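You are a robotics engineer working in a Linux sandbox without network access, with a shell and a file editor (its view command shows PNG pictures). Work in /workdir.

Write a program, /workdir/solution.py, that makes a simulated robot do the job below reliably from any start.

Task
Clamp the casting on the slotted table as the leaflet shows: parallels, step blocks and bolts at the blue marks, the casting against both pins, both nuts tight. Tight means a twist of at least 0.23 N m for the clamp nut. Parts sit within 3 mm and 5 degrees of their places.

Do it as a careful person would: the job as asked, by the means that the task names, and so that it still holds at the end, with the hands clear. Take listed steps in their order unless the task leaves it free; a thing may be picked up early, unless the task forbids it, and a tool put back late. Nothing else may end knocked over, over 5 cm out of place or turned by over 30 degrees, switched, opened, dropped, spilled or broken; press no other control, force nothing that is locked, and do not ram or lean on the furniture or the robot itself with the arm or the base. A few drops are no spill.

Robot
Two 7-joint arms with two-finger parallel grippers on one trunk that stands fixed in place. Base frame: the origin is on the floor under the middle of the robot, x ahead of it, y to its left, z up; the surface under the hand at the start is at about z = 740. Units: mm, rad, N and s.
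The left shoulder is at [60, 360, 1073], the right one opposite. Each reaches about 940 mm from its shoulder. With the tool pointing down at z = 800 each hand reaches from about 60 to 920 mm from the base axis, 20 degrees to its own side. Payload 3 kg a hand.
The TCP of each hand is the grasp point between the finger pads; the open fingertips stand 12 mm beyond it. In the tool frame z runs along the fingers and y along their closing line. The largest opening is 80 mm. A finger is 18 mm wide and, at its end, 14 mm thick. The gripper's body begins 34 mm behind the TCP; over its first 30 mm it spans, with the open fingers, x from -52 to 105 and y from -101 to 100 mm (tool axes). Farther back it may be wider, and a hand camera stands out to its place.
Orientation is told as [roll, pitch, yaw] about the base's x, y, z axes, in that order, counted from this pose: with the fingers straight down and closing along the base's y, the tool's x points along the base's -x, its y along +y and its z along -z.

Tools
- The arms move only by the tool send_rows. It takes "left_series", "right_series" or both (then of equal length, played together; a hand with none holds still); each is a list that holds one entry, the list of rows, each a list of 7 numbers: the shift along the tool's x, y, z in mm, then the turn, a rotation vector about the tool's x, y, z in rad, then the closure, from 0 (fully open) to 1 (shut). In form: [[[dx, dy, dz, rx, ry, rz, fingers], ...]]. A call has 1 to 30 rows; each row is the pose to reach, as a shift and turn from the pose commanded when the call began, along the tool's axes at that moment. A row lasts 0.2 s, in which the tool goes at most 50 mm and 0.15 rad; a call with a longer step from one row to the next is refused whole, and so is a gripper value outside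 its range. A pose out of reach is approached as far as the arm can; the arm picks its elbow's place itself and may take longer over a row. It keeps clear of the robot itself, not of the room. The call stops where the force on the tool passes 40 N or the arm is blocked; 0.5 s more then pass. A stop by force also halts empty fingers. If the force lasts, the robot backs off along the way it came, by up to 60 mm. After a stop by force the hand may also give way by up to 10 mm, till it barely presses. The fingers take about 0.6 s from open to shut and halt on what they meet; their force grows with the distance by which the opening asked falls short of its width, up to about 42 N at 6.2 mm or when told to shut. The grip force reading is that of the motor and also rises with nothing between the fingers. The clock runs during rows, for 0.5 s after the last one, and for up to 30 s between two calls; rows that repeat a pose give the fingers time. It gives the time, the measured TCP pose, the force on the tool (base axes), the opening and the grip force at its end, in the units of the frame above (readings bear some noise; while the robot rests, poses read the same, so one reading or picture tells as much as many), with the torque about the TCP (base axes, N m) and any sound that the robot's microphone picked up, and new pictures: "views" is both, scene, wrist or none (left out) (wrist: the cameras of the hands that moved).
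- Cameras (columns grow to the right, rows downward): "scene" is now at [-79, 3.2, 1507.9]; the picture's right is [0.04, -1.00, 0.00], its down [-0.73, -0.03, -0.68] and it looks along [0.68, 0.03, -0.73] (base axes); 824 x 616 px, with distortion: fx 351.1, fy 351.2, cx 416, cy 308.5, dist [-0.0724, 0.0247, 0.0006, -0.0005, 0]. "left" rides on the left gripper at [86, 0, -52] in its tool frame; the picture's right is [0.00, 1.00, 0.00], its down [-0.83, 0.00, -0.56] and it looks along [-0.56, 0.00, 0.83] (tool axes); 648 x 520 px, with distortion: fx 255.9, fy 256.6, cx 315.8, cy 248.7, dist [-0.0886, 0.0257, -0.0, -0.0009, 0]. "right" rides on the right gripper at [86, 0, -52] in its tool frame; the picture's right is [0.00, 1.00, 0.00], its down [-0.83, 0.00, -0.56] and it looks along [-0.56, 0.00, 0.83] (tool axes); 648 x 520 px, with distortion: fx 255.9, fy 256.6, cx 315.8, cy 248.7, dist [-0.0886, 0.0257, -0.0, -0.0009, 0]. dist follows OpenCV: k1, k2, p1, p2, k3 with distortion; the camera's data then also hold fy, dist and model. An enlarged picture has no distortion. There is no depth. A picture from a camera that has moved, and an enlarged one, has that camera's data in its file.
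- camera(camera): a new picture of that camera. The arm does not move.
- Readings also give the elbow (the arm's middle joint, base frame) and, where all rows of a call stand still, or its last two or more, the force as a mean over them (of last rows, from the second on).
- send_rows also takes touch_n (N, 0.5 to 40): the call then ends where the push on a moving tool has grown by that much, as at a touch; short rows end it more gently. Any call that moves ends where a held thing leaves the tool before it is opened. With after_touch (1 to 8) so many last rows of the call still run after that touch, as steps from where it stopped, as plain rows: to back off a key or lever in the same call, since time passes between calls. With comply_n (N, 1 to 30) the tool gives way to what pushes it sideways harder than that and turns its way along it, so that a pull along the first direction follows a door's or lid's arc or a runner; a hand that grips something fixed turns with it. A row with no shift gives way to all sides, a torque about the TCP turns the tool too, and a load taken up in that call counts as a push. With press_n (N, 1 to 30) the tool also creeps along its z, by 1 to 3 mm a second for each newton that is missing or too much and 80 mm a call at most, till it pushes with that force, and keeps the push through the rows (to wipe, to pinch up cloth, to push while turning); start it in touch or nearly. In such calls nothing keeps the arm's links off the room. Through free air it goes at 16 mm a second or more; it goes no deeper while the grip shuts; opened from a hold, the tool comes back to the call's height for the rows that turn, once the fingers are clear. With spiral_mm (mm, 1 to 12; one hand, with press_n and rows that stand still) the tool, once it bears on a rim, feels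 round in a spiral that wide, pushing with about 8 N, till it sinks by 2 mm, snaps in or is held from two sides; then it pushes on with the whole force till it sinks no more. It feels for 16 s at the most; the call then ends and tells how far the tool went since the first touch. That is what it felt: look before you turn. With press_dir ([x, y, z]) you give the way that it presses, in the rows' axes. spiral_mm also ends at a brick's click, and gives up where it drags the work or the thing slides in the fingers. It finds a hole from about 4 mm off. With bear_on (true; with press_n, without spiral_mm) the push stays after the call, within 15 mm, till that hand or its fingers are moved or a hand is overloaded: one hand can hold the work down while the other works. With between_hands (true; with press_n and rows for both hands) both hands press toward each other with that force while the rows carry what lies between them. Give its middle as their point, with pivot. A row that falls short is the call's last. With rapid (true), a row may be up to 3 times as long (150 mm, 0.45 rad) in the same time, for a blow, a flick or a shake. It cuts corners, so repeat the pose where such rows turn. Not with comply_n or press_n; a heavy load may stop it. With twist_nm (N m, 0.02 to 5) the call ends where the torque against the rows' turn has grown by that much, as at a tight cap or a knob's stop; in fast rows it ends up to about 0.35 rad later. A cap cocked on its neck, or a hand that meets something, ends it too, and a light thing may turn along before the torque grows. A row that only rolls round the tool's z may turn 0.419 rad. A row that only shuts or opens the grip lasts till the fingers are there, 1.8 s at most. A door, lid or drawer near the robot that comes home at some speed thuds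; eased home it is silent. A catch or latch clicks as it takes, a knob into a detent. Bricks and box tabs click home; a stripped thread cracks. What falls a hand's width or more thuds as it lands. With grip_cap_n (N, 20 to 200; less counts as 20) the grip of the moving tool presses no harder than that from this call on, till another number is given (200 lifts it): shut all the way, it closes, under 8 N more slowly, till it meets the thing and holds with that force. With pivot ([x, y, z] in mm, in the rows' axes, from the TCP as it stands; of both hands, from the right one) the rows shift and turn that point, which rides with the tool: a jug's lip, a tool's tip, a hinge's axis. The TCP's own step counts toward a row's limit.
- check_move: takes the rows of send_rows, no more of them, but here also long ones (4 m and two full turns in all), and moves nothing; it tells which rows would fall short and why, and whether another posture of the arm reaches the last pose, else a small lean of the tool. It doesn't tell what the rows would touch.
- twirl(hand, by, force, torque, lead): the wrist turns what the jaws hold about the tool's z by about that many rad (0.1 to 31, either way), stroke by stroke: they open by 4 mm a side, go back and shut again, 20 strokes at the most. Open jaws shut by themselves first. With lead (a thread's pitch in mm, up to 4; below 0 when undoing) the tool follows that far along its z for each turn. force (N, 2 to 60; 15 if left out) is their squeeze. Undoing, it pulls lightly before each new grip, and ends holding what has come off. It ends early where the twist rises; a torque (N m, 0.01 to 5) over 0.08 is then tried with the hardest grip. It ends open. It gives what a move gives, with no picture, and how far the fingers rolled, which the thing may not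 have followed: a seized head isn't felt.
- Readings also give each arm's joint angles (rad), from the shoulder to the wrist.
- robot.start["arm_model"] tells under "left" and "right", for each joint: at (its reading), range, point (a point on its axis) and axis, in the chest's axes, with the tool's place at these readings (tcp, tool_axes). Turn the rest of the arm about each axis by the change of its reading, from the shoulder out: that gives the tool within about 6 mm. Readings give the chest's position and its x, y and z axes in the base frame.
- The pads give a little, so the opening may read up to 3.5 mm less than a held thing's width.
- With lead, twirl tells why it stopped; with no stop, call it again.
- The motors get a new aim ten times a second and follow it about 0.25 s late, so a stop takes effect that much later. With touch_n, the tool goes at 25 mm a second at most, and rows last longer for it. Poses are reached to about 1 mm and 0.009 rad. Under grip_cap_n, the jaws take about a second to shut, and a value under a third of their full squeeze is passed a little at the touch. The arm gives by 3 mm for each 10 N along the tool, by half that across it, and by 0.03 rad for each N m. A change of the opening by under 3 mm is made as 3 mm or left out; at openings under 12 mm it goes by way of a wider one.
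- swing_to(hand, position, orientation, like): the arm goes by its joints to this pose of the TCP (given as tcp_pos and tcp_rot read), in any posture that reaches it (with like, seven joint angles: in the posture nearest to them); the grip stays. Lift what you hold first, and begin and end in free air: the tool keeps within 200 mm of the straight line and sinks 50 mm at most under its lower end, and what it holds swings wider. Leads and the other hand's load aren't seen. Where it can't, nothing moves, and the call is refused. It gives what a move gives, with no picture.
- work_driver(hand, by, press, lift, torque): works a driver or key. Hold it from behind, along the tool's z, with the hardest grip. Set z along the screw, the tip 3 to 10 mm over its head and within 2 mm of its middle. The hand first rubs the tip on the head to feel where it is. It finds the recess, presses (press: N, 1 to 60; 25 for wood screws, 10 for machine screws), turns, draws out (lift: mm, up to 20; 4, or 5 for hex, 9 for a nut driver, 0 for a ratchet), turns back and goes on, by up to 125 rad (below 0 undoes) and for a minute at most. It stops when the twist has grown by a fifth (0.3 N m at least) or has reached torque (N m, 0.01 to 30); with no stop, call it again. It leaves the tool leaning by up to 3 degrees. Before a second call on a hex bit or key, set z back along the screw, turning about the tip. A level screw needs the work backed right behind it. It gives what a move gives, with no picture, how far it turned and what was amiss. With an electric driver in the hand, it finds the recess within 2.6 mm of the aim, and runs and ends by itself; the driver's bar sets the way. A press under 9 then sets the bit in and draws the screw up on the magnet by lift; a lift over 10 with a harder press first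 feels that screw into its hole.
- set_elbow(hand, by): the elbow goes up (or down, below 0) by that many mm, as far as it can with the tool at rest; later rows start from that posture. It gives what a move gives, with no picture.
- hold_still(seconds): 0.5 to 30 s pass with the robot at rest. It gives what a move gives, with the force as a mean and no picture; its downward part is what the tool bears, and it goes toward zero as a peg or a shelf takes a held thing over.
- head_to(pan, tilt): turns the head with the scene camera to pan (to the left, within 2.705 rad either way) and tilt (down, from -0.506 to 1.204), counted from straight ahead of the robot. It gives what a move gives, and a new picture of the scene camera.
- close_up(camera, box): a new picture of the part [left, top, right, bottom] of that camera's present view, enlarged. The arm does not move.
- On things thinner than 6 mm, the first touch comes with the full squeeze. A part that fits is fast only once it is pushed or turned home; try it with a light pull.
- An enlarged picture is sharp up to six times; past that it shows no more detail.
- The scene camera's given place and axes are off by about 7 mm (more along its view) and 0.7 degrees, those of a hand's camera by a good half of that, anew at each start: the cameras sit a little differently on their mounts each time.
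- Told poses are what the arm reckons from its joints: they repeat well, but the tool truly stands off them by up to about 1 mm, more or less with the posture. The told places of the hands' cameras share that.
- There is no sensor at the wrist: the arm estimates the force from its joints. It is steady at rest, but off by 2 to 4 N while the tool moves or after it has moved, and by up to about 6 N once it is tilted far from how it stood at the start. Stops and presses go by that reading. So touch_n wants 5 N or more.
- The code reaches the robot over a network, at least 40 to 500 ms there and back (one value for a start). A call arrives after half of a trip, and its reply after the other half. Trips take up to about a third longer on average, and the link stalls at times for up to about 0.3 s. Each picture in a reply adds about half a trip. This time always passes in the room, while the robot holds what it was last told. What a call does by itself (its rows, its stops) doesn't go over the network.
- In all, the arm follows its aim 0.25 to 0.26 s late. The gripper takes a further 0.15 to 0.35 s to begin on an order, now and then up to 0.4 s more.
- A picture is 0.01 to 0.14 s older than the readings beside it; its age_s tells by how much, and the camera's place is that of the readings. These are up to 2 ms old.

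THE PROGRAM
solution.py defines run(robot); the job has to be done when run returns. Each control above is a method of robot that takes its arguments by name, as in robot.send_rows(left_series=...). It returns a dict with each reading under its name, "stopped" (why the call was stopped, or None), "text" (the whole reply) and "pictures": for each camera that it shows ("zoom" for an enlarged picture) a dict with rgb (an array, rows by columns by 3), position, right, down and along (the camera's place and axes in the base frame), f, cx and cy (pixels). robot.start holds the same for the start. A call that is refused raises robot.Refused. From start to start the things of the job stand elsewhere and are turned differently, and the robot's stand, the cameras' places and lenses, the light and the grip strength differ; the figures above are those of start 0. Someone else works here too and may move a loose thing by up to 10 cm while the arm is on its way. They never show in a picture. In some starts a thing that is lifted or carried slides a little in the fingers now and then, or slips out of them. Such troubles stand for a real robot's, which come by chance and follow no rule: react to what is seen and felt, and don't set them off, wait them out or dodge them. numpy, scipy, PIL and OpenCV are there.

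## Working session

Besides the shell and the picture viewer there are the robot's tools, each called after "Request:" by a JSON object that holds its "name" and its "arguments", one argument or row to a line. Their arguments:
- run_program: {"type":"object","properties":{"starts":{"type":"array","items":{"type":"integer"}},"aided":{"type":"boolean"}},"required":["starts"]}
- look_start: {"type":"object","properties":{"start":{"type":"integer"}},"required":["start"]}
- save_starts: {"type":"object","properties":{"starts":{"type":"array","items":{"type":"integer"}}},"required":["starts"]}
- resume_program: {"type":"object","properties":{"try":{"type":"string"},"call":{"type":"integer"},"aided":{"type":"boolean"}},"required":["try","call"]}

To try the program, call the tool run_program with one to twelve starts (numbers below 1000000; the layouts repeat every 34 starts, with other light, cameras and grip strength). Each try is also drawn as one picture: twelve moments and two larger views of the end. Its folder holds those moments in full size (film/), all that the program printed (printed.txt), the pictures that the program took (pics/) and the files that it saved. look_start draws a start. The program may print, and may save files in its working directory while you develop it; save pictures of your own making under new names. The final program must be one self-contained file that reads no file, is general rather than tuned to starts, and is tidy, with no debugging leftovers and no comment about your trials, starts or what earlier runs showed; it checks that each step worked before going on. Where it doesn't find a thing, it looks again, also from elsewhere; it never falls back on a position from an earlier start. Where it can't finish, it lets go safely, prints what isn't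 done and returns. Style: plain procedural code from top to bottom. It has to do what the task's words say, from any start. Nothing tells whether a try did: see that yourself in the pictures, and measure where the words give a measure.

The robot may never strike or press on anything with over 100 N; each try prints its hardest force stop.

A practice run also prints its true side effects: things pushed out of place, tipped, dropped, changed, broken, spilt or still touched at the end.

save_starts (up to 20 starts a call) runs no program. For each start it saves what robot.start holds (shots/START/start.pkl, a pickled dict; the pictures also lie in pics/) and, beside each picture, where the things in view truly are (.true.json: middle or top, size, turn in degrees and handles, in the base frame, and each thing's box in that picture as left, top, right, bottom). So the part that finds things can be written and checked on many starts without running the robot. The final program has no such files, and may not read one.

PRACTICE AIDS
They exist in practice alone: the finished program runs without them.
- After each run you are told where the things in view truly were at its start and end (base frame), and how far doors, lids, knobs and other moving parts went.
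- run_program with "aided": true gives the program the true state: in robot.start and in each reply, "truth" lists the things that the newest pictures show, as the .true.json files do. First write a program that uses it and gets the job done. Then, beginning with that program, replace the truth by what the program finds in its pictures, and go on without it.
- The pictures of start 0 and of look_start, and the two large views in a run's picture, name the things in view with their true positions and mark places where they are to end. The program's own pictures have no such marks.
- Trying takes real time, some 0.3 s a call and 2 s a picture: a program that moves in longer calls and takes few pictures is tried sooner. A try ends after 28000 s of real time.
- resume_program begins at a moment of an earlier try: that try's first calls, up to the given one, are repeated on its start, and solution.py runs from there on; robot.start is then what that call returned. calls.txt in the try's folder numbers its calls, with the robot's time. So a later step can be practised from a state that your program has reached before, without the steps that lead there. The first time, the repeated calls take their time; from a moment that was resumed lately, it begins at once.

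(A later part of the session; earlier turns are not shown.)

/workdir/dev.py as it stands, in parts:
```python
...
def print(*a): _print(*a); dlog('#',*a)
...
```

```bash
cd /workdir; sed -n 1501,2100p solution.py
```

```text
def measure_hold(view):
    """Find how the held part sits in the fingers; it may have slid since it was taken."""
    shape, axes = SHAPES[job.held.kind], view.tool[:3, :3]
    tilted = [view.tool @ turn("y", tilt) @ job.hold for tilt in np.arange(-30, 30.1, 2)]
    slides = np.mgrid[-12:12.1:0.8, -0.8:0.9:0.8, -8:16.1:0.8].reshape(3, -1).T @ axes.T
    fingers = in_the_way(view, margin=0.3)
    starts = [view.tool @ job.hold]
    starts += likely_poses(shape, starts, slides, view, fingers, 2)
    starts += likely_poses(shape, tilted, slides, view, fingers, 8)
    fits = [fit_shape(shape, start, [view], reaches, (0.7, 0.5, 0.7, 0.5, 1.5, 0.5), axes, lambda _: fingers)
            for start in starts for reaches in ((1.2, 1, 0.7, 0.5), (3, 2, 1.2, 0.7, 0.5))]
    changes = np.minimum([misplacement(job.held.kind, pose, starts[0]) for pose, _ in fits], (4, 5))
    pose, share = fits[np.argmax([share for _, share in fits] - changes @ [0.025, 0.03])]
    if share < 0.4:
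        raise Trouble(f"the {job.held.kind} cannot be made out in the fingers")
    job.hold = inv(view.tool) @ pose
    view.load = [(shape, pose)]
    return share


def measure_table(view):
    """The motion that takes the table from where it is reckoned to be to where a view shows it."""
    table, share = fit_shape(TABLE, job.table, [view], (2.5, 2, 1.5, 1, 0.7), (1.5, 1.5, 1, 0.3, 0.3, 0.5),
                             others=among(parts_about()))
    if share < 0.35:
        raise Trouble("the table is not where it was")
    return table @ inv(job.table)


def tied_to_table(view):
    """A view with its camera moved so that it shows the table where that is reckoned to be."""
    back = inv(measure_table(view))
    return Record(**dict(vars(view), camera=back @ view.camera, tool=back @ view.tool))


def held_pose(hand):
    return tool_of(hand) @ job.hold


def carry(hand, pose, step=5.0, touch=8.0):
    """Move the held part straight to a pose; tells whether it met something."""
    return feel(hand, pose @ inv(job.hold), step, touch)


def line_up(hand, pose):
    """Bring the held part exactly to a pose in free air."""
    for height in (3.0, 1.5, 0.5, 0.0):
        if carry(hand, shift(z=height) @ pose):
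            raise Trouble(f"the {job.held.kind} met something")
        if height < 2 and norm((held_pose(hand) - pose)[:2, 3]) < 0.2:
            break


def lower(hand, goal, step=0.7, touch=6.0):
    """Lower the held part till it touches; gives its height above the goal."""
    carry(hand, shift(z=-touch) @ goal, step, touch)
    return held_pose(hand)[2, 3] - goal[2, 3]


def let_go(hand, gap=4.0):
    """Open the fingers by so much on each side of the held part."""
    job.held.pose = held_pose(hand)
    job.held = None
    set_fingers(hand, job.grip.width + 2 * gap)


def hover_over(hand, goal, height):
    """Hold the part above its goal, and give the goal as the hand's camera shows it."""
    travel(hand, shift(z=height) @ goal @ inv(job.hold))
    view = picture_of(hand, apply(goal, SHAPES[job.held.kind].centre) + [0, 0, height / 2], 55)
    measure_hold(view)
    return measure_table(view) @ goal, view


def set_down(hand, goal, gap=4.0):
    """Stand the held part on what is under its goal."""
    line_up(hand, shift(z=3) @ goal)
    if lower(hand, goal) > 3:
        raise Trouble(f"something is under the {job.held.kind}")
    let_go(hand, gap)


def stop_over(part):
    """Take a part to a free spot, where it is out of the way and nearer to upright."""
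    plan = plan_stopover(part)
    pick_up(part, plan)
    travel(plan.hand, shift(z=20) @ plan.goal @ inv(job.hold))
    measure_hold(picture_of(plan.hand, apply(held_pose(plan.hand), SHAPES[part.kind].centre), 50))
    set_down(plan.hand, plan.goal)
    rise(plan.hand, 45)


def put_aside(hand):
    """Stand the held part on a free spot, the way up that it was to go."""
    part, heights = job.held, grown(height_map(furniture() + parts_about()), 2)
    attitude = pose_of(axes=job.grip.goal[:3, :3])
    foot = apply(attitude, SHAPES[part.kind].corners)[:, 2].min()
    goals = [shift(*spot) @ turn("z", yaw) @ shift(z=-foot) @ attitude
             for spot in free_spots(part) for yaw in range(0, 360, 30)]
    for goal in sorted(goals, key=lambda goal: strain(hand, goal @ inv(job.hold))):
        tool = goal @ inv(job.hold)
        if headroom(heights, apply(tool, hand_points(job.grip.width + 19))) > -8 and within_reach(hand, [tool]):
            travel(hand, shift(z=35) @ tool)
            break
    lower(hand, shift(z=-200) @ held_pose(hand), 2.0)
    let_go(hand)


# ---------------------------------------------------------------- seeing whether parts sit in their places

def misplacement(kind, pose, goal):
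    """How far a part is from its goal, in mm and degrees."""
    shape = SHAPES[kind]
    poses = np.array(lookalikes(kind, pose))
    turns = angle_between(poses[:, :3, 2], goal[:3, 2])
    if kind not in ROUND:
        turns = np.maximum(turns, angle_between(poses[:, :3, 0], goal[:3, 0]))
    return norm(apply(pose, shape.centre) - apply(goal, shape.centre)), turns.min()


def gap_at_pins(casting):
    """The wider of the gaps between the casting and the two pins."""
    return -apply(inv(job.table) @ casting.pose, [(30, 0, 12), (-30, 0, 12)])[:, 0].min()


def sits_in_place(part, step, views, slack=0.0):
    """Measure a part near a step's place against the table as the same views show it, and judge it.

    The margin kept from the 3 mm and 5 degrees allowed shrinks when a step keeps missing it.
    """
    shape, others, views = SHAPES[part.kind], table_and_parts(part), [tied_to_table(view) for view in views]
    seated = min(lookalikes(part.kind, job.table @ step.pose), key=lambda pose: norm(pose - part.pose))
    turned = [turned_about(seated, apply(seated, shape.centre), turn("z", yaw))
              for yaw in ([0] if part.kind in ROUND else range(-12, 13, 3))]
    shifts = np.mgrid[-12:12.1, -12:12.1, 0:1].reshape(3, -1).T
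    starts = [seated] + likely_poses(shape, turned, shifts, views[0], in_the_way(views[0], others), 3)
    fits = [fit_shape(shape, start, views, reaches, (2, 2, 0.2, 0.3, 0.3, 3), others=among(others))
            for start in starts for reaches in ((3, 2, 1.5, 1, 0.7), (1, 1, 0.7))]
    pose, share = max(fits, key=lambda fit: fit[1] - 0.015 * min(misplacement(part.kind, fit[0], seated)[0], 5))
    if share < (0.58 if part.kind == "bolt" else 0.4):      # a slot's edges look much like a shank's
        return False
    part.pose = pose
    distance, angle = misplacement(part.kind, pose, seated)
    patience = 0.3 * np.clip(job.misses.count(step.name) - 1, 0, 2)
    if part.kind == "casting" and gap_at_pins(part) > 0.6 + patience:
        return False
    slack = max(slack, patience)
    return distance < LIMITS.get(part.kind, 2.2) + slack and angle < 3.2 + 2 * slack


def check_placed(hand, part, step):
    """Rise from a part that was let go, and see whether it sits in its place."""
    rise(hand, 45)
    return sits_in_place(part, step, [picture_of(hand, centre_of(part), 60)])


def lying_on(step):
    """The parts that have to come off, the topmost last, before a step can be done again."""
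    above = [part for part in job.parts if part.step and part.kind == NEXT_LAYER.get(step.kind)
             and part.step.pose[1, 3] * step.pose[1, 3] >= 0]
    return above + [higher for part in above for higher in lying_on(part.step)]


def look_at_table(swing):
    """Views of the whole table. If it has moved, what is on it has moved along, and it is looked at again."""
    for _ in range(2):
        views = look_at(job.working, job.table[:3, 3] + 20 * UP, 290, 150, [(swing - 35, 55), (swing + 35, 55)])
        others = parts_about()
        fits = [fit_shape(TABLE, start, views, reaches, (8, 8, 0.01, 0.01, 0.01, 3), others=among(others))
                for start in (job.table, table_from_marks(views[0])[0]) if start is not None
                for reaches in ((2, 1.5, 1), (10, 6, 4, 2, 1.5, 1))]
        table, share = max(fits, key=lambda fit: fit[1])
        if share < 0.4:
            break
        for part in job.parts:
            if on_table(centre_of(part)):
                part.pose = table @ inv(job.table) @ part.pose
        moved, job.table = norm((table - job.table)[:3, 3]), table
        if moved < 15:
            break
    return views


def inspect_table(swing=0):
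    """Look the table over: has a part left its place, has a lost one fallen on it?"""
    views = look_at_table(swing)
    for part in [part for part in job.parts if part.step]:
        above = lying_on(part.step)
        if above and part.kind not in ("casting", "block", "strap"):
            continue
        if not (sits_in_place(part, part.step, views, 0.7) or sits_in_place(part, part.step, look_closely(part), 0.7)):
            print(f"The {part.step.name} seems to be out of its place.")
            if all(other.kind != "nut" for other in [part] + above):
                part.step, part.grade = None, 0.5
    take_stock(views)
    for kind in dict.fromkeys(missing_kinds()):
        if found := find_on_table(kind, views):
            add_part(kind, *found)


# ---------------------------------------------------------------- putting each kind of part in its place

def feel_into_place(hand, goal, mouth):
    """Start the held part into a hole, or over a bolt, that it meets at the height of mouth above the goal."""
    for offset in ((0, 0), (1.2, 0), (-1.2, 0), (0, 1.2), (0, -1.2)):
        aim = shift(*tool_of(hand)[:2, :2] @ offset) @ goal
        line_up(hand, shift(z=mouth + 2.5) @ aim)
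        if not carry(hand, shift(z=mouth - 7) @ aim, 0.5, 7.0):
            return aim
    raise Trouble(f"the {job.held.kind} does not find its way in")


def place_block(hand, goal, step):
    set_down(hand, hover_over(hand, goal, 14)[0])


def place_parallel(hand, goal, step):
    """Opening fingers spring wide, so beside the other parallel it is set down short and pushed into place."""
    part, inward = job.held, -job.table[:3, 0] * np.sign(step.pose[0, 3])
    goal, _ = hover_over(hand, goal, 14)
    if job.grip.width > 12 or not any(other.step for other in job.parts):
        return set_down(hand, goal)
    set_down(hand, shift(*-8 * inward) @ goal, 2.0)
    distance = (goal - part.pose)[:3, 3] @ inward
    gap = (opening_of(hand) - 10) / 2
    start = tool_of(hand)
    for reach in (distance - 1, distance + gap, distance):
        feel(hand, shift(*reach * inward) @ start, 1.0, 8)
    part.pose = shift(*distance * inward) @ part.pose


def place_pin(hand, goal, step):
    goal, _ = hover_over(hand, goal, 26)
    if lower(hand, feel_into_place(hand, goal, 12), 1.0, 11.0) > 2.5:
        raise Trouble("the pin does not go into its hole")
    let_go(hand)


def place_casting(hand, goal, step):
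    """Set the casting down just short of the pins, then push it against them with the near finger."""
    forward = job.table[:3, 0]
    set_down(hand, shift(*-1.2 * forward) @ hover_over(hand, goal, 24)[0])
    start = tool_of(hand)
    if not feel(hand, shift(*14 * forward) @ start, 0.5, 6):
        raise Trouble("the casting does not come up against the pins")
    move(hand, shift(*forward) @ start)


def turn_of_head(pose, view):
    """By how many degrees a view shows a bolt's square head to be turned from this pose."""
    fits = [fit_shape(BOLT_HEAD, pose @ turn("z", yaw), [view], (2, 1.5, 1, 0.7, 0.5), (1, 1, 1, 0.1, 0.1, 8),
                      pose[:3, :3], lambda _: [(BOLT_SHANK, pose, -0.4)]) for yaw in range(-40, 41, 10)]
    votes = [np.exp(25 * share + 4j * np.radians(bearing((inv(pose) @ head)[:3, 0])))
             for head, share in fits + [(pose, 0.5)]]
    return np.degrees(np.angle(sum(votes))) / 4


def enter_slot(hand, goal, step):
    """Feel the table's top with the held bolt's head, then slide the head into the slot from the front.

    A bolt that catches at the mouth tilts in the fingers, so another try takes a new grip, and another height.
    """
    forward, outward = job.table[:3, 0], job.table[:3, 1] * np.sign(step.pose[1, 3])
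    on_top = shift(*(-55 * forward + 22 * outward + 19 * UP))
    stand, view = hover_over(hand, on_top @ goal, 12)
    job.hold = job.hold @ turn("z", turn_of_head(held_pose(hand), view))
    line_up(hand, shift(z=4) @ stand)
    height = lower(hand, stand, 0.4)
    if abs(height) > 3.7:
        raise Trouble("the bolt does not meet the table's top")
    end = shift(z=height + (0.75, 0.75, 1.25, 0.25)[job.failures % 4]) @ inv(on_top) @ stand
    mouth = shift(*-84 * forward) @ end
    carry(hand, shift(z=6) @ held_pose(hand))
    carry(hand, shift(z=25) @ mouth)
    line_up(hand, mouth)
    if not carry(hand, shift(*18 * forward) @ mouth, 1.0, 7.0):
        carry(hand, end, 3.0, 14.0)
    if (end - held_pose(hand))[:3, 3] @ forward > 35:       # farther in, it can be let go where it is
        carry(hand, shift(*-10 * forward) @ mouth, 3.0, 20.0)
        raise Trouble("the bolt does not go into its slot")


def place_bolt(hand, goal, step):
    """Slide the bolt to its mark, from the front or from where it stands in its slot."""
    forward = job.table[:3, 0]
    if in_slot(job.held):
        carry(hand, shift(*forward * ((goal - job.held.pose)[:3, 3] @ forward)) @ held_pose(hand), 2.0, 14.0)
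    else:
        enter_slot(hand, goal, step)
    let_go(hand)


def over_bolt(hand, goal):
    """Look at the bolt past the held part; gives the goal as seen, and the way from there to the bolt's top."""
    bolts = [part for part in job.parts if part.kind == "bolt" and part.step]
    bolt = min(bolts, key=lambda part: norm(centre_of(part) - goal[:3, 3]))
    mouth = apply(bolt.pose, [0, 0, 87])[2] - goal[2, 3]
    tool = goal @ inv(job.hold)
    overhang = np.max((apply(goal, SHAPES[job.held.kind].corners) - centre_of(bolt)) @ tool[:3, 0])
    aside = shift(*-unit(tool[:3, 0] * [1, 1, 0]) * max(0.0, overhang - 10))
    seen, view = hover_over(hand, aside @ goal, mouth + 14)
    local = seen @ inv(aside @ goal)
    pose, share = fit_shape(SHAPES["bolt"], local @ bolt.pose, [view], (3, 2, 1.5, 1, 0.7, 0.5),
                            (1.5, 0.7, 0.1, 0.3, 0.3, 0.1), job.table[:3, :3], among(table_and_parts(bolt)))
    if share < 0.25:
        raise Trouble("the bolt is not where it was")
    goal = local @ goal
    return goal, np.r_[(apply(pose, [0, 0, 87]) - goal[:3, 3])[:2], mouth]


def place_strap(hand, goal, step):
    goal, top = over_bolt(hand, goal)
    forward = job.table[:3, 0]
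    if lower(hand, feel_into_place(hand, shift(*forward * (top @ forward)) @ goal, top[2]), 1.0) > 3.8:
        raise Trouble("the strap does not go down over the bolt")
    let_go(hand)


def place_washer(hand, goal, step):
    """The fingertips reach below the washer, so it is let go before they touch the strap."""
    goal, top = over_bolt(hand, goal)
    goal = feel_into_place(hand, shift(*top[:2]) @ goal, top[2])
    if carry(hand, shift(z=3.5) @ goal, 1.0, 6.0) and held_pose(hand)[2, 3] > goal[2, 3] + 6:
        raise Trouble("the washer does not go down over the bolt")
    let_go(hand)


def place_nut(hand, goal, step):
    """Set the nut on its bolt, turn it back a little, then forward, and try it with a light pull."""
    goal, top = over_bolt(hand, goal)
    line_up(hand, shift(*top + 2 * UP) @ goal)
    if abs(lower(hand, shift(*top) @ goal, 0.5) + 0.8) > 2.5:
        raise Trouble("the nut does not meet the bolt's top")
    start, axis = tool_of(hand), held_pose(hand)[:3, 3]
    follow(hand, [turned_about(start, axis, turn("z", angle)) for angle in range(5, 51, 5)])
    follow(hand, [shift(z=-PITCH * angle / 360) @ turned_about(start, axis, turn("z", 50 - angle))
                  for angle in range(5, 101, 5)], twist_nm=0.7)
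    start = tool_of(hand)
    if not feel(hand, shift(z=9) @ start, 0.5, 7):
        raise Trouble("the nut has not caught the thread")
    move(hand, start)
    nut = job.held
    let_go(hand)
    nut.pose = shift(*top[:2] / 2, top[2] - PITCH / 4) @ goal


def stroke(hand, nut, start, angle, **options):
    """Grip a nut anew and turn it by an angle; tells whether the hand was stopped.

    The open hand makes the first degrees, so that the wrist's own friction does not count as twist.
    """
    move(hand, start @ turn("z", -5))
    move(hand, start)
    set_fingers(hand, 0, grip_cap_n=NUT_GRIP)
    gripped = 24 < opening_of(hand) < 30
    stopped = gripped and roll(hand, angle, 12, **options)
    set_fingers(hand, 38, grip_cap_n=200)
    if not gripped:
        forget(nut)
        raise Trouble("the nut is not on its bolt")
    roll(hand, -angle_between(tool_of(hand)[:3, 0], start[:3, 0]), 22)
    return stopped


def gap_under(nut):
    """How far a nut is seen to stand above its seat."""
    views, others = [tied_to_table(view) for view in look_closely(nut)], table_and_parts(nut)
    seat = job.table @ nut.step.pose
    fits = [fit_shape(SHAPES["nut"], shift(z=height) @ seat, views, (2, 1.5, 1, 0.7), (1.5, 1.5, 2, 0.3, 0.3, 0.1),
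                      others=among(others)) for height in (0, 2, 4, 6, 8)]
    pose, share = max(fits, key=lambda fit: fit[1])
    if share < 0.4:
        forget(nut)
        raise Trouble("the nut is not on its bolt")
    return max(0.0, pose[2, 3] - seat[2, 3])


def tighten(nut):
    """Run a nut down and on till a firm grip slips on it; then see that it stands the twist and is down.

    The arm's reading of the twist is too unsteady to find the seat by, so the turns are counted.
    """
    seat = np.r_[nut.pose[:2, 3], (job.table @ nut.step.pose)[2, 3]]
    hand = min(HANDS, key=lambda hand: lean_for_nut(hand, seat) + (hand != job.working))
    lean = lean_for_nut(hand, seat)
    sweep = 100 if lean else 172
    start = on_nut(hand, seat, lean, sweep / 2)
    take_over(hand)
    set_fingers(hand, 38)
    if norm(tool_of(hand)[:3, 3] - start[:3, 3]) > 15:
        travel(hand, shift(z=28) @ start)
        if feel(hand, start, 2.5, 8):
            raise Trouble("the fingers met something at the nut")
    angle = (nut.pose[2, 3] - seat[2] + BOLT_PLAY) / PITCH * 360
    strokes = int(angle / sweep) + 1
    for _ in range(strokes):
        stroke(hand, nut, start, angle / strokes)
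    twisted = any(stroke(hand, nut, start, 90, twist_nm=TWIST) for _ in range(4))
    rise(hand, 45)
    nut.pose[2, 3] = seat[2] + gap_under(nut)
    if nut.pose[2, 3] > seat[2] + 2:
        raise Trouble("the nut is not down on its washer")
    nut.tight = twisted


# ---------------------------------------------------------------- the job

# The leaflet's steps: a kind of part, its place on the table, and how it gets there.
STEPS = [Record(kind=kind, name=name, pose=pose, place=place) for kind, name, pose, place in (
    ("parallel", "back parallel", shift(14.3) @ turn("z", 90), place_parallel),
    ("parallel", "front parallel", shift(-14.3) @ turn("z", 90), place_parallel),
    ("pin", "right pin", shift(33, -30, -12), place_pin),
    ("pin", "left pin", shift(33, 30, -12), place_pin),
    ("casting", "casting", shift(0, 0, 18) @ turn("z", 90), place_casting),
    ("bolt", "left bolt", shift(0, 60, -19), place_bolt),
    ("bolt", "right bolt", shift(0, -60, -19), place_bolt),
    ("block", "right step block", shift(-12, -99), place_block),
    ("block", "left step block", shift(-12, 99), place_block),
    ("strap", "left strap", shift(0, 69, 42) @ turn("z", 90), place_strap),
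    ("strap", "right strap", shift(0, -69, 42) @ turn("z", -90), place_strap),
    ("washer", "right washer", shift(0, -60, 55), place_washer),
    ("washer", "left washer", shift(0, 60, 55), place_washer),
    ("nut", "right nut", shift(0, -60, 60), place_nut),     # first: its twist draws the casting toward the pins
    ("nut", "left nut", shift(0, 60, 60), place_nut))]
NEXT_LAYER = {"parallel": "casting", "pin": "casting", "casting": "strap", "bolt": "strap", "block": "strap",
              "strap": "washer", "washer": "nut"}
LIMITS = {"bolt": 1.3, "washer": 2.7, "nut": 2.7}       # the bolt sets the place of strap, washer and nut


def do_step(step):
    """Bring a part to a step's place; one that lies badly is first put down in a better way."""
    park(job.working)
    part = find_loose_part(step.kind, np.sign(step.pose[1, 3]) or -1)
    goal = job.table @ step.pose
    distance, angle = misplacement(part.kind, part.pose, goal)
    if step.kind == "nut" and distance < 9 and angle < 4:
        part.step, part.pose = step, shift(z=max(0.0, part.pose[2, 3] - goal[2, 3])) @ goal
    elif step.kind != "casting" and distance < 4 and angle < 5 and sits_in_place(part, step, look_closely(part)):
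        part.step = step
    else:
        spare = shift(z=2.5 * (step.kind == "washer"))
        plan = plan_move(part, lookalikes(step.kind, spare @ goal), final=True)
        if plan is None:
            return stop_over(part)
        pick_up(part, plan)
        step.place(plan.hand, inv(spare) @ plan.goal, step)
        if step.kind != "nut" and not check_placed(plan.hand, part, step):
            job.misses.append(step.name)
            raise Trouble(f"the {step.name} does not sit in its place")
        part.step = step


def steps_left():
    return [step for step in STEPS if not any(part.step is step for part in job.parts)]


def slack_nuts():
    return [part for part in job.parts if part.kind == "nut" and part.step and part.tight is None]


def go_on():
    """Do the next thing: tighten a nut, clear what is in the next step's way, or take that step."""
    if slack_nuts():
        return tighten(slack_nuts()[0])
    step = steps_left()[0]
    for part in lying_on(step):
        part.step, part.grade = None, 0.6
    strays = [part for part in loose_parts() if on_table(centre_of(part)) and not in_slot(part)]
    if [part.kind for part in strays] in ([], [step.kind]):
        return do_step(step)
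    part = max(strays, key=lambda part: centre_of(part)[2])
    take_stock(look_closely(part), part)
    if any(part is other for other in job.parts):
        stop_over(part)


def release():
    """Put down what the working hand holds, and get it clear."""
    hand = job.working
    if job.held and not feel(hand, shift(z=30) @ tool_of(hand), 3.0, 15):
        put_aside(hand)
    elif job.held:
        let_go(hand)
    rise(hand, 45)


def work():
    """Go through the steps. After a mishap, see how things lie now and carry on from there."""
    mishap, job.failures, inspected = None, 0, False
    for _ in range(70):
        try:
            if mishap is not None:
                release()
                survey(np.r_[np.clip(mishap[:2], (450, -500), (800, 500)), BENCH_Z])
                inspect_table((15, 0, 35, -35)[job.failures % 4])
                mishap = None
            elif steps_left() or slack_nuts():
                go_on()
                job.failures, inspected = 0, False
            elif inspected:
                return
            else:
                inspect_table()
                inspected = True
        except Trouble as trouble:
            print(f"Mishap: {trouble}.")
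            mishap, job.failures = tool_of(job.working)[:3, 3], job.failures + 1
            if job.failures == 7:
                break
    raise Trouble("too many mishaps")


def begin(robot):
    start = robot.start
    job.robot, job.readings, job.working = robot, start, "right"
    job.closure, job.unreached = {hand: 0.0 for hand in HANDS}, {hand: [] for hand in HANDS}
    job.table = job.leaflet = job.held = None
    job.bench = np.zeros(MAP_SIZE, np.uint8)
    job.parts, job.decoys, job.failed_grips, job.misses = [], [], [], []
    job.trays, job.mount_error, job.mat_colour, job.wood_colour = {}, {}, {}, {}
    chest = pose_of(start["chest position"], np.transpose(start["chest axes"]))
    job.shoulders = {hand: apply(chest, start["arm_model"][hand]["point"][1]) for hand in HANDS}
    job.mounts = {hand: inv(tool_of(hand)) @ make_view(start["pictures"][hand], hand).told for hand in HANDS}


def run(robot):
    begin(robot)
    try:
        get_bearings()
        work()
    except Trouble as trouble:
        print(f"Giving up: {trouble}.")
    try:
        release()
        park(job.working)
    except Trouble as trouble:
        print(f"The hand is not clear: {trouble}.")
    undone = [f"the {step.name} is not in its place" for step in steps_left()]
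    undone += [f"the {part.step.name} may not be tight" for part in job.parts
               if part.kind == "nut" and part.step and not part.tight]
    print("Not done: " + "; ".join(undone) + "." if undone else "The casting is clamped.")
```

```bash
cd /workdir; python3 - <<'E'
import ast,re
s=open('solution.py').read(); t=ast.parse(s)
names=[n.name for n in t.body if isinstance(n,(ast.FunctionDef,ast.ClassDef))]
names+=[x.id for n in t.body if isinstance(n,ast.Assign) for tg in n.targets for x in ast.walk(tg) if isinstance(x,ast.Name)]
print([n for n in names if len(re.findall(r'\b'+n+r'\b',s))<2])
for f in ast.walk(t):
    if isinstance(f,ast.FunctionDef):
        st={x.id for x in ast.walk(f) if isinstance(x,ast.Name) and isinstance(x.ctx,ast.Store)}|{a.arg for a in f.args.args}
        ld={x.id for x in ast.walk(f) if isinstance(x,ast.Name) and isinstance(x.ctx,ast.Load)}
        if st-ld-{'_'}: print(f.name, st-ld-{'_'})
print(re.findall(r'open\(|pickle|truth|imwrite|os\.',s))
E
```

```text
[]
place_block {'step'}
place_pin {'step'}
place_casting {'step'}
place_strap {'step'}
place_washer {'step'}
place_nut {'step'}
[]
```

Request:
{"name": "run_program", "arguments": {
  "starts": [24,25,26,27,28,29,30,31,32,33]
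}}

```text
start 24: the program ran to its end; ended at 1363 s after 782 calls; force stops 0; side effects: none; picture: runs/036_start24/film.png
truly, at the start (base frame, mm): slotted table middle [697.0, -14.0, 756.0], turned -67.0 degrees; aluminium casting middle [789.0, 365.0, 767.0], turned -43.0 degrees; stop pin middle [548.0, 386.0, 763.0], turned 98.0 degrees; tee bolt middle [576.0, 289.0, 796.0], turned -95.0 degrees; steel parallel middle [861.0, -409.0, 749.0], turned 84.0 degrees; step block middle [857.0, 181.0, 752.0], turned -88.0 degrees; strap clamp middle [682.0, 300.0, 766.0], turned -95.0 degrees; clamp washer middle [654.0, 202.0, 762.0], turned -95.0 degrees; stop pin middle [616.0, -438.0, 763.0], turned 70.0 degrees; tee bolt middle [571.0, -335.0, 796.0], turned -86.0 degrees; steel parallel middle [737.0, -344.0, 761.0], turned -86.0 degrees; step block middle [770.0, -205.0, 773.0], turned -78.0 degrees; strap clamp middle [677.0, -348.0, 766.0], turned -86.0 degrees; clamp washer middle [651.0, -250.0, 762.0], turned -86.0 degrees; clamp nut middle [540.0, 183.0, 760.0], turned 163.0 degrees; clamp nut middle [570.0, -229.0, 760.0], turned 69.0 degrees
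truly, at the end (base frame, mm): slotted table middle [697.0, -14.0, 756.0], turned -67.0 degrees; aluminium casting middle [697.0, -14.0, 806.0], turned -67.0 degrees; stop pin middle [716.0, 26.0, 783.0], turned 82.0 degrees; tee bolt middle [673.0, 41.0, 798.0], turned -163.0 degrees; steel parallel middle [709.0, -9.0, 781.0], turned 113.0 degrees; step block middle [647.0, 72.0, 793.0], turned -67.0 degrees; strap clamp middle [670.0, 49.0, 820.0], turned 113.0 degrees; clamp washer middle [674.0, 41.0, 829.0], turned -134.0 degrees; stop pin middle [739.0, -29.0, 783.0], turned 113.0 degrees; tee bolt middle [722.0, -69.0, 798.0], turned -72.0 degrees; steel parallel middle [684.0, -19.0, 781.0], turned -67.0 degrees; step block middle [725.0, -110.0, 793.0], turned -67.0 degrees; strap clamp middle [724.0, -77.0, 820.0], turned -67.0 degrees; clamp washer middle [721.0, -69.0, 829.0], turned -37.0 degrees; clamp nut middle [673.0, 41.0, 840.0], turned -64.0 degrees; clamp nut middle [722.0, -69.0, 840.0], turned -139.0 degrees
Mishap: the block is not where it was.
The casting is clamped.

start 25: the program ran to its end; ended at 1514 s after 753 calls; force stops 0; side effects: none; picture: runs/036_start25/film.png
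truly, at the start (base frame, mm): slotted table middle [695.0, 67.0, 756.0], turned -92.0 degrees; aluminium casting middle [765.0, 403.0, 768.0], turned -118.0 degrees; stop pin middle [656.0, 498.0, 763.0], turned 120.0 degrees; tee bolt middle [543.0, 382.0, 796.0], turned -91.0 degrees; steel parallel middle [801.0, -284.0, 761.0], turned 127.0 degrees; step block middle [716.0, 256.0, 773.0], turned -146.0 degrees; strap clamp middle [649.0, 400.0, 766.0], turned -91.0 degrees; clamp washer middle [626.0, 300.0, 762.0], turned -91.0 degrees; stop pin middle [664.0, -350.0, 763.0], turned -161.0 degrees; tee bolt middle [580.0, -240.0, 796.0], turned -90.0 degrees; steel parallel middle [745.0, -260.0, 761.0], turned -90.0 degrees; step block middle [741.0, -83.0, 767.0], turned 136.0 degrees; strap clamp middle [685.0, -260.0, 766.0], turned -90.0 degrees; clamp washer middle [665.0, -160.0, 762.0], turned -90.0 degrees; clamp nut middle [601.0, 354.0, 760.0], turned -173.0 degrees; clamp nut middle [621.0, -191.0, 760.0], turned -173.0 degrees
truly, at the end (base frame, mm): slotted table middle [695.0, 67.0, 756.0], turned -92.0 degrees; aluminium casting middle [695.0, 68.0, 806.0], turned 88.0 degrees; stop pin middle [729.0, 96.0, 783.0], turned 110.0 degrees; tee bolt middle [697.0, 127.0, 798.0], turned -98.0 degrees; steel parallel middle [710.0, 67.0, 781.0], turned -92.0 degrees; step block middle [686.0, 167.0, 793.0], turned -92.0 degrees; strap clamp middle [698.0, 136.0, 820.0], turned 87.0 degrees; clamp washer middle [697.0, 126.0, 829.0], turned -112.0 degrees; stop pin middle [727.0, 36.0, 783.0], turned -126.0 degrees; tee bolt middle [694.0, 7.0, 798.0], turned -97.0 degrees; steel parallel middle [681.0, 67.0, 781.0], turned -92.0 degrees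; step block middle [680.0, -32.0, 793.0], turned -92.0 degrees; strap clamp middle [693.0, -2.0, 820.0], turned -92.0 degrees; clamp washer middle [694.0, 7.0, 829.0], turned -73.0 degrees; clamp nut middle [697.0, 127.0, 840.0], turned -63.0 degrees; clamp nut middle [694.0, 7.0, 840.0], turned -25.0 degrees
Mishap: the right bolt does not sit in its place.
Mishap: the nut is not where it was.
The casting is clamped.

start 26: the program ran to its end; ended at 462 s after 219 calls; force stops 0; side effects: none; picture: runs/036_start26/film.png
truly, at the start (base frame, mm): slotted table middle [770.0, 82.0, 756.0], turned -86.0 degrees; aluminium casting middle [881.0, 426.0, 764.0], turned -93.0 degrees; stop pin middle [662.0, 440.0, 775.0], turned 132.0 degrees; tee bolt middle [627.0, 374.0, 796.0], turned -87.0 degrees; steel parallel middle [913.0, -259.0, 749.0], turned -46.0 degrees; step block middle [884.0, 307.0, 769.0], turned -41.0 degrees; strap clamp middle [731.0, 399.0, 766.0], turned -87.0 degrees; clamp washer middle [716.0, 298.0, 762.0], turned -87.0 degrees; stop pin middle [617.0, -314.0, 775.0], turned -36.0 degrees; tee bolt middle [630.0, -240.0, 796.0], turned -90.0 degrees; steel parallel middle [783.0, -277.0, 761.0], turned -64.0 degrees; step block middle [845.0, -80.0, 767.0], turned -149.0 degrees; strap clamp middle [735.0, -260.0, 766.0], turned -90.0 degrees; clamp washer middle [715.0, -160.0, 762.0], turned -90.0 degrees; clamp nut middle [634.0, 288.0, 760.0], turned 45.0 degrees; clamp nut middle [642.0, -80.0, 748.0], turned 7.0 degrees
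truly, at the end (base frame, mm): slotted table middle [770.0, 82.0, 756.0], turned -86.0 degrees; aluminium casting middle [881.0, 426.0, 764.0], turned -93.0 degrees; stop pin middle [662.0, 440.0, 775.0], turned 132.0 degrees; tee bolt middle [627.0, 374.0, 796.0], turned -87.0 degrees; steel parallel middle [913.0, -259.0, 749.0], turned -46.0 degrees; step block middle [884.0, 307.0, 769.0], turned -41.0 degrees; strap clamp middle [731.0, 399.0, 766.0], turned -87.0 degrees; clamp washer middle [716.0, 298.0, 762.0], turned -87.0 degrees; stop pin middle [617.0, -314.0, 775.0], turned -36.0 degrees; tee bolt middle [630.0, -240.0, 796.0], turned -90.0 degrees; steel parallel middle [785.0, 82.0, 781.0], turned -87.0 degrees; step block middle [845.0, -80.0, 767.0], turned -149.0 degrees; strap clamp middle [735.0, -260.0, 766.0], turned -90.0 degrees; clamp washer middle [715.0, -160.0, 762.0], turned -90.0 degrees; clamp nut middle [634.0, 288.0, 760.0], turned 45.0 degrees; clamp nut middle [642.0, -80.0, 748.0], turned 7.0 degrees
Mishap: no way to get hold of the parallel.
Mishap: no way to get hold of the parallel.
Mishap: no way to get hold of the parallel.
Mishap: no way to get hold of the parallel.
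Mishap: no way to get hold of the parallel.
Mishap: no way to get hold of the parallel.
Mishap: no way to get hold of the parallel.
Giving up: too many mishaps.
Not done: the front parallel is not in its place; the right pin is not in its place; the left pin is not in its place; the casting is not in its place; the left bolt is not in its place; the right bolt is not in its place; the right step block is not in its place; the left step block is not in its place; the left strap is not in its place; the right strap is not in its place; the right washer is not in its place; the left washer is not in its place; the right nut is not in its place; the left nut is not in its place.

start 27: the program ran to its end; ended at 1617 s after 792 calls; force stops 0; side effects: none; picture: runs/036_start27/film.png
truly, at the start (base frame, mm): slotted table middle [649.0, 2.0, 756.0], turned -84.0 degrees; aluminium casting middle [700.0, 375.0, 768.0], turned -93.0 degrees; stop pin middle [462.0, 327.0, 775.0], turned 130.0 degrees; tee bolt middle [493.0, 292.0, 796.0], turned -87.0 degrees; steel parallel middle [788.0, -281.0, 757.0], turned -44.0 degrees; step block middle [665.0, 195.0, 773.0], turned -131.0 degrees; strap clamp middle [597.0, 318.0, 766.0], turned -87.0 degrees; clamp washer middle [583.0, 217.0, 762.0], turned -87.0 degrees; stop pin middle [527.0, -405.0, 763.0], turned 174.0 degrees; tee bolt middle [530.0, -290.0, 796.0], turned -90.0 degrees; steel parallel middle [721.0, -311.0, 761.0], turned 66.0 degrees; step block middle [713.0, -129.0, 752.0], turned 24.0 degrees; strap clamp middle [635.0, -310.0, 766.0], turned -90.0 degrees; clamp washer middle [615.0, -210.0, 762.0], turned -90.0 degrees; clamp nut middle [481.0, 191.0, 760.0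], turned -132.0 degrees; clamp nut middle [452.0, -228.0, 748.0], turned -54.0 degrees
truly, at the end (base frame, mm): slotted table middle [649.0, 2.0, 756.0], turned -84.0 degrees; aluminium casting middle [649.0, 3.0, 806.0], turned -84.0 degrees; stop pin middle [679.0, 36.0, 783.0], turned 118.0 degrees; tee bolt middle [642.0, 62.0, 798.0], turned -90.0 degrees; steel parallel middle [635.0, 2.0, 781.0], turned 96.0 degrees; step block middle [627.0, 99.0, 793.0], turned -85.0 degrees; strap clamp middle [642.0, 70.0, 820.0], turned 94.0 degrees; clamp washer middle [642.0, 62.0, 829.0], turned -94.0 degrees; stop pin middle [685.0, -24.0, 783.0], turned -175.0 degrees; tee bolt middle [655.0, -57.0, 798.0], turned -89.0 degrees; steel parallel middle [663.0, 5.0, 781.0], turned 96.0 degrees; step block middle [647.0, -98.0, 793.0], turned -84.0 degrees; strap clamp middle [656.0, -66.0, 820.0], turned -85.0 degrees; clamp washer middle [655.0, -57.0, 829.0], turned -83.0 degrees; clamp nut middle [642.0, 62.0, 840.0], turned 7.0 degrees; clamp nut middle [655.0, -57.0, 840.0], turned 96.0 degrees
The casting is clamped.

start 28: the program ran to its end; ended at 1261 s after 704 calls; force stops 0; side effects: none; picture: runs/036_start28/film.png
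truly, at the start (base frame, mm): slotted table middle [596.0, -80.0, 756.0], turned -95.0 degrees; aluminium casting middle [695.0, 351.0, 763.0], turned -80.0 degrees; stop pin middle [518.0, 378.0, 763.0], turned 106.0 degrees; tee bolt middle [453.0, 226.0, 796.0], turned -81.0 degrees; steel parallel middle [693.0, -418.0, 761.0], turned -113.0 degrees; step block middle [726.0, 192.0, 767.0], turned -107.0 degrees; strap clamp middle [554.0, 263.0, 766.0], turned -81.0 degrees; clamp washer middle [550.0, 161.0, 762.0], turned -81.0 degrees; stop pin middle [525.0, -429.0, 775.0], turned -149.0 degrees; tee bolt middle [459.0, -360.0, 796.0], turned -91.0 degrees; steel parallel middle [624.0, -383.0, 761.0], turned -91.0 degrees; step block middle [603.0, -299.0, 773.0], turned -67.0 degrees; strap clamp middle [564.0, -382.0, 766.0], turned -91.0 degrees; clamp washer middle [546.0, -281.0, 762.0], turned -91.0 degrees; clamp nut middle [492.0, 137.0, 760.0], turned -57.0 degrees; clamp nut middle [441.0, -229.0, 760.0], turned -7.0 degrees
truly, at the end (base frame, mm): slotted table middle [596.0, -80.0, 756.0], turned -95.0 degrees; aluminium casting middle [597.0, -81.0, 806.0], turned -95.0 degrees; stop pin middle [632.0, -53.0, 783.0], turned 107.0 degrees; tee bolt middle [601.0, -21.0, 798.0], turned -101.0 degrees; steel parallel middle [611.0, -81.0, 781.0], turned -95.0 degrees; step block middle [592.0, 19.0, 793.0], turned -95.0 degrees; strap clamp middle [602.0, -12.0, 820.0], turned 85.0 degrees; clamp washer middle [601.0, -21.0, 829.0], turned -137.0 degrees; stop pin middle [627.0, -113.0, 783.0], turned -149.0 degrees; tee bolt middle [591.0, -140.0, 798.0], turned -100.0 degrees; steel parallel middle [581.0, -79.0, 781.0], turned -95.0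 degrees; step block middle [576.0, -178.0, 793.0], turned -95.0 degrees; strap clamp middle [590.0, -149.0, 820.0], turned -95.0 degrees; clamp washer middle [591.0, -140.0, 829.0], turned -37.0 degrees; clamp nut middle [601.0, -21.0, 840.0], turned 72.0 degrees; clamp nut middle [591.0, -140.0, 840.0], turned 147.0 degrees
The casting is clamped.

start 29: the program ran to its end; ended at 1577 s after 899 calls; force stops 0; side effects: none; picture: runs/036_start29/film.png
truly, at the start (base frame, mm): slotted table middle [692.0, 50.0, 756.0], turned -80.0 degrees; aluminium casting middle [792.0, 440.0, 764.0], turned -79.0 degrees; stop pin middle [528.0, 438.0, 763.0], turned -157.0 degrees; tee bolt middle [550.0, 347.0, 796.0], turned -79.0 degrees; steel parallel middle [736.0, -337.0, 761.0], turned -79.0 degrees; step block middle [776.0, 275.0, 773.0], turned -165.0 degrees; strap clamp middle [649.0, 386.0, 766.0], turned -79.0 degrees; clamp washer middle [648.0, 284.0, 762.0], turned -79.0 degrees; stop pin middle [495.0, -353.0, 775.0], turned -25.0 degrees; tee bolt middle [501.0, -271.0, 796.0], turned -94.0 degrees; steel parallel middle [666.0, -332.0, 761.0], turned 68.0 degrees; step block middle [728.0, -206.0, 773.0], turned -96.0 degrees; strap clamp middle [604.0, -299.0, 766.0], turned -94.0 degrees; clamp washer middle [592.0, -197.0, 762.0], turned -94.0 degrees; clamp nut middle [583.0, 245.0, 760.0], turned 175.0 degrees; clamp nut middle [505.0, -175.0, 760.0], turned 155.0 degrees
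truly, at the end (base frame, mm): slotted table middle [692.0, 50.0, 756.0], turned -80.0 degrees; aluminium casting middle [692.0, 50.0, 806.0], turned -80.0 degrees; stop pin middle [720.0, 86.0, 783.0], turned -128.0 degrees; tee bolt middle [681.0, 109.0, 798.0], turned -85.0 degrees; steel parallel middle [706.0, 53.0, 781.0], turned -79.0 degrees; step block middle [662.0, 146.0, 793.0], turned -80.0 degrees; strap clamp middle [680.0, 119.0, 820.0], turned 99.0 degrees; clamp washer middle [681.0, 109.0, 829.0], turned -86.0 degrees; stop pin middle [730.0, 27.0, 783.0], turned -38.0 degrees; tee bolt middle [703.0, -9.0, 798.0], turned -85.0 degrees; steel parallel middle [678.0, 47.0, 781.0], turned 100.0 degrees; step block middle [698.0, -50.0, 793.0], turned -80.0 degrees; strap clamp middle [704.0, -17.0, 820.0], turned -79.0 degrees; clamp washer middle [703.0, -9.0, 829.0], turned -85.0 degrees; clamp nut middle [681.0, 109.0, 840.0], turned -60.0 degrees; clamp nut middle [703.0, -9.0, 840.0], turned -64.0 degrees
Mishap: the parallel is not where it was.
Mishap: the strap does not go down over the bolt.
Mishap: the right strap does not sit in its place.
The right bolt seems to be out of its place.
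The casting is clamped.

start 30: the program ran to its end; ended at 1261 s after 706 calls; force stops 0; side effects: none; picture: runs/036_start30/film.png
truly, at the start (base frame, mm): slotted table middle [717.0, -19.0, 756.0], turned -125.0 degrees; aluminium casting middle [797.0, 392.0, 764.0], turned 5.0 degrees; stop pin middle [563.0, 346.0, 775.0], turned -28.0 degrees; tee bolt middle [606.0, 274.0, 796.0], turned -85.0 degrees; steel parallel middle [788.0, -354.0, 761.0], turned -80.0 degrees; step block middle [768.0, 210.0, 773.0], turned -144.0 degrees; strap clamp middle [708.0, 304.0, 766.0], turned -85.0 degrees; clamp washer middle [698.0, 202.0, 762.0], turned -85.0 degrees; stop pin middle [623.0, -488.0, 763.0], turned -66.0 degrees; tee bolt middle [578.0, -372.0, 796.0], turned -80.0 degrees; steel parallel middle [744.0, -362.0, 761.0], turned -80.0 degrees; step block middle [728.0, -242.0, 773.0], turned 162.0 degrees; strap clamp middle [685.0, -373.0, 766.0], turned -80.0 degrees; clamp washer middle [648.0, -278.0, 762.0], turned -80.0 degrees; clamp nut middle [511.0, 238.0, 748.0], turned 86.0 degrees; clamp nut middle [597.0, -275.0, 760.0], turned 70.0 degrees
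truly, at the end (base frame, mm): slotted table middle [717.0, -19.0, 756.0], turned -125.0 degrees; aluminium casting middle [717.0, -20.0, 806.0], turned -125.0 degrees; stop pin middle [761.0, -13.0, 783.0], turned -57.0 degrees; tee bolt middle [750.0, 30.0, 798.0], turned -130.0 degrees; steel parallel middle [705.0, -10.0, 781.0], turned -125.0 degrees; step block middle [763.0, 68.0, 793.0], turned -125.0 degrees; strap clamp middle [755.0, 37.0, 820.0], turned 54.0 degrees; clamp washer middle [750.0, 30.0, 829.0], turned -77.0 degrees; stop pin middle [727.0, -63.0, 783.0], turned -28.0 degrees; tee bolt middle [682.0, -68.0, 798.0], turned -40.0 degrees; steel parallel middle [729.0, -27.0, 781.0], turned -125.0 degrees; step block middle [651.0, -94.0, 793.0], turned -125.0 degrees; strap clamp middle [677.0, -77.0, 820.0], turned -124.0 degrees; clamp washer middle [683.0, -68.0, 829.0], turned -51.0 degrees; clamp nut middle [750.0, 30.0, 840.0], turned -145.0 degrees; clamp nut middle [682.0, -68.0, 840.0], turned -136.0 degrees
The casting is clamped.

start 31: the program ran to its end; ended at 1377 s after 735 calls; force stops 0; side effects: none; picture: runs/036_start31/film.png
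truly, at the start (base frame, mm): slotted table middle [739.0, 73.0, 756.0], turned -79.0 degrees; aluminium casting middle [751.0, 484.0, 765.0], turned 90.0 degrees; stop pin middle [533.0, 518.0, 763.0], turned -1.0 degrees; tee bolt middle [562.0, 395.0, 796.0], turned -94.0 degrees; steel parallel middle [849.0, -228.0, 761.0], turned 175.0 degrees; step block middle [763.0, 315.0, 773.0], turned -53.0 degrees; strap clamp middle [668.0, 407.0, 766.0], turned -94.0 degrees; clamp washer middle [640.0, 309.0, 762.0], turned -94.0 degrees; stop pin middle [502.0, -271.0, 763.0], turned 176.0 degrees; tee bolt middle [618.0, -270.0, 796.0], turned -79.0 degrees; steel parallel middle [773.0, -232.0, 761.0], turned 69.0 degrees; step block middle [813.0, -106.0, 773.0], turned 139.0 degrees; strap clamp middle [725.0, -270.0, 766.0], turned -79.0 degrees; clamp washer middle [687.0, -175.0, 762.0], turned -79.0 degrees; clamp nut middle [557.0, 348.0, 760.0], turned 26.0 degrees; clamp nut middle [620.0, -143.0, 760.0], turned -168.0 degrees
truly, at the end (base frame, mm): slotted table middle [739.0, 73.0, 756.0], turned -79.0 degrees; aluminium casting middle [739.0, 73.0, 806.0], turned 101.0 degrees; stop pin middle [777.0, 50.0, 783.0], turned -27.0 degrees; tee bolt middle [728.0, 132.0, 798.0], turned -85.0 degrees; steel parallel middle [725.0, 70.0, 781.0], turned -79.0 degrees; step block middle [708.0, 168.0, 793.0], turned -79.0 degrees; strap clamp middle [726.0, 140.0, 820.0], turned 100.0 degrees; clamp washer middle [728.0, 132.0, 829.0], turned -115.0 degrees; stop pin middle [766.0, 109.0, 783.0], turned -119.0 degrees; tee bolt middle [749.0, 14.0, 798.0], turned -84.0 degrees; steel parallel middle [754.0, 77.0, 781.0], turned 101.0 degrees;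 step block middle [746.0, -27.0, 793.0], turned -79.0 degrees; strap clamp middle [751.0, 5.0, 820.0], turned -79.0 degrees; clamp washer middle [749.0, 14.0, 829.0], turned -83.0 degrees; clamp nut middle [728.0, 132.0, 840.0], turned 117.0 degrees; clamp nut middle [749.0, 14.0, 840.0], turned -23.0 degrees
The casting is clamped.

start 32: the program ran to its end; ended at 1282 s after 735 calls; force stops 0; side effects: none; picture: runs/036_start32/film.png
truly, at the start (base frame, mm): slotted table middle [686.0, 45.0, 756.0], turned -85.0 degrees; aluminium casting middle [781.0, 396.0, 765.0], turned 22.0 degrees; stop pin middle [536.0, 429.0, 763.0], turned -11.0 degrees; tee bolt middle [516.0, 322.0, 796.0], turned -90.0 degrees; steel parallel middle [711.0, -333.0, 761.0], turned -79.0 degrees; step block middle [828.0, 313.0, 761.0], turned 177.0 degrees; strap clamp middle [622.0, 342.0, 766.0], turned -90.0 degrees; clamp washer middle [601.0, 242.0, 762.0], turned -90.0 degrees; stop pin middle [501.0, -394.0, 763.0], turned -87.0 degrees; tee bolt middle [520.0, -243.0, 796.0], turned -99.0 degrees; steel parallel middle [680.0, -288.0, 761.0], turned -99.0 degrees; step block middle [754.0, -175.0, 773.0], turned -38.0 degrees; strap clamp middle [621.0, -279.0, 766.0], turned -99.0 degrees; clamp washer middle [616.0, -177.0, 762.0], turned -99.0 degrees; clamp nut middle [522.0, 281.0, 760.0], turned 39.0 degrees; clamp nut middle [495.0, -154.0, 760.0], turned 105.0 degrees
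truly, at the end (base frame, mm): slotted table middle [686.0, 45.0, 756.0], turned -85.0 degrees; aluminium casting middle [686.0, 46.0, 806.0], turned -84.0 degrees; stop pin middle [716.0, 78.0, 783.0], turned -10.0 degrees; tee bolt middle [680.0, 105.0, 798.0], turned -90.0 degrees; steel parallel middle [700.0, 47.0, 781.0], turned -85.0 degrees; step block middle [665.0, 143.0, 793.0], turned -85.0 degrees; strap clamp middle [679.0, 114.0, 820.0], turned 96.0 degrees; clamp washer middle [681.0, 105.0, 829.0], turned -91.0 degrees; stop pin middle [722.0, 19.0, 783.0], turned -84.0 degrees; tee bolt middle [693.0, -14.0, 798.0], turned -90.0 degrees; steel parallel middle [671.0, 44.0, 781.0], turned -85.0 degrees; step block middle [683.0, -54.0, 793.0], turned -85.0 degrees; strap clamp middle [693.0, -24.0, 820.0], turned -85.0 degrees; clamp washer middle [692.0, -15.0, 829.0], turned -94.0 degrees; clamp nut middle [680.0, 105.0, 840.0], turned -180.0 degrees; clamp nut middle [693.0, -14.0, 840.0], turned -120.0 degrees
Mishap: the washer slipped.
The casting is clamped.

start 33: the program ran to its end; ended at 1969 s after 1026 calls; force stops 1, the hardest at 40 N; side effects: none; picture: runs/036_start33/film.png
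truly, at the start (base frame, mm): slotted table middle [689.0, 78.0, 756.0], turned -64.0 degrees; aluminium casting middle [716.0, 479.0, 768.0], turned -131.0 degrees; stop pin middle [521.0, 468.0, 775.0], turned -116.0 degrees; tee bolt middle [512.0, 390.0, 796.0], turned -85.0 degrees; steel parallel middle [731.0, -268.0, 761.0], turned -71.0 degrees; step block middle [714.0, 286.0, 773.0], turned 157.0 degrees; strap clamp middle [615.0, 419.0, 766.0], turned -85.0 degrees; clamp washer middle [604.0, 317.0, 762.0], turned -85.0 degrees; stop pin middle [477.0, -327.0, 775.0], turned 94.0 degrees; tee bolt middle [501.0, -268.0, 796.0], turned -91.0 degrees; steel parallel middle [647.0, -285.0, 761.0], turned 106.0 degrees; step block middle [653.0, -170.0, 773.0], turned 31.0 degrees; strap clamp middle [605.0, -290.0, 766.0], turned -91.0 degrees; clamp washer middle [587.0, -190.0, 762.0], turned -91.0 degrees; clamp nut middle [501.0, 279.0, 760.0], turned -44.0 degrees; clamp nut middle [465.0, -117.0, 748.0], turned -166.0 degrees
truly, at the end (base frame, mm): slotted table middle [688.0, 78.0, 756.0], turned -64.0 degrees; aluminium casting middle [689.0, 79.0, 806.0], turned 116.0 degrees; stop pin middle [732.0, 66.0, 783.0], turned -169.0 degrees; tee bolt middle [662.0, 132.0, 798.0], turned -69.0 degrees; steel parallel middle [675.0, 71.0, 781.0], turned -64.0 degrees; step block middle [635.0, 161.0, 793.0], turned -64.0 degrees; strap clamp middle [658.0, 140.0, 820.0], turned 116.0 degrees; clamp washer middle [662.0, 132.0, 829.0], turned -101.0 degrees; stop pin middle [705.0, 120.0, 783.0], turned 116.0 degrees; tee bolt middle [716.0, 25.0, 798.0], turned -69.0 degrees; steel parallel middle [702.0, 85.0, 781.0], turned 116.0 degrees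; step block middle [722.0, -15.0, 793.0], turned -64.0 degrees; strap clamp middle [719.0, 16.0, 820.0], turned -64.0 degrees; clamp washer middle [715.0, 24.0, 829.0], turned -101.0 degrees; clamp nut middle [662.0, 132.0, 840.0], turned 71.0 degrees; clamp nut middle [716.0, 25.0, 840.0], turned -94.0 degrees
Mishap: the bolt does not meet the table's top.
Mishap: the bolt slipped.
Mishap: the left bolt does not sit in its place.
Mishap: the left bolt does not sit in its place.
Mishap: the strap slipped.
The casting is clamped.
```

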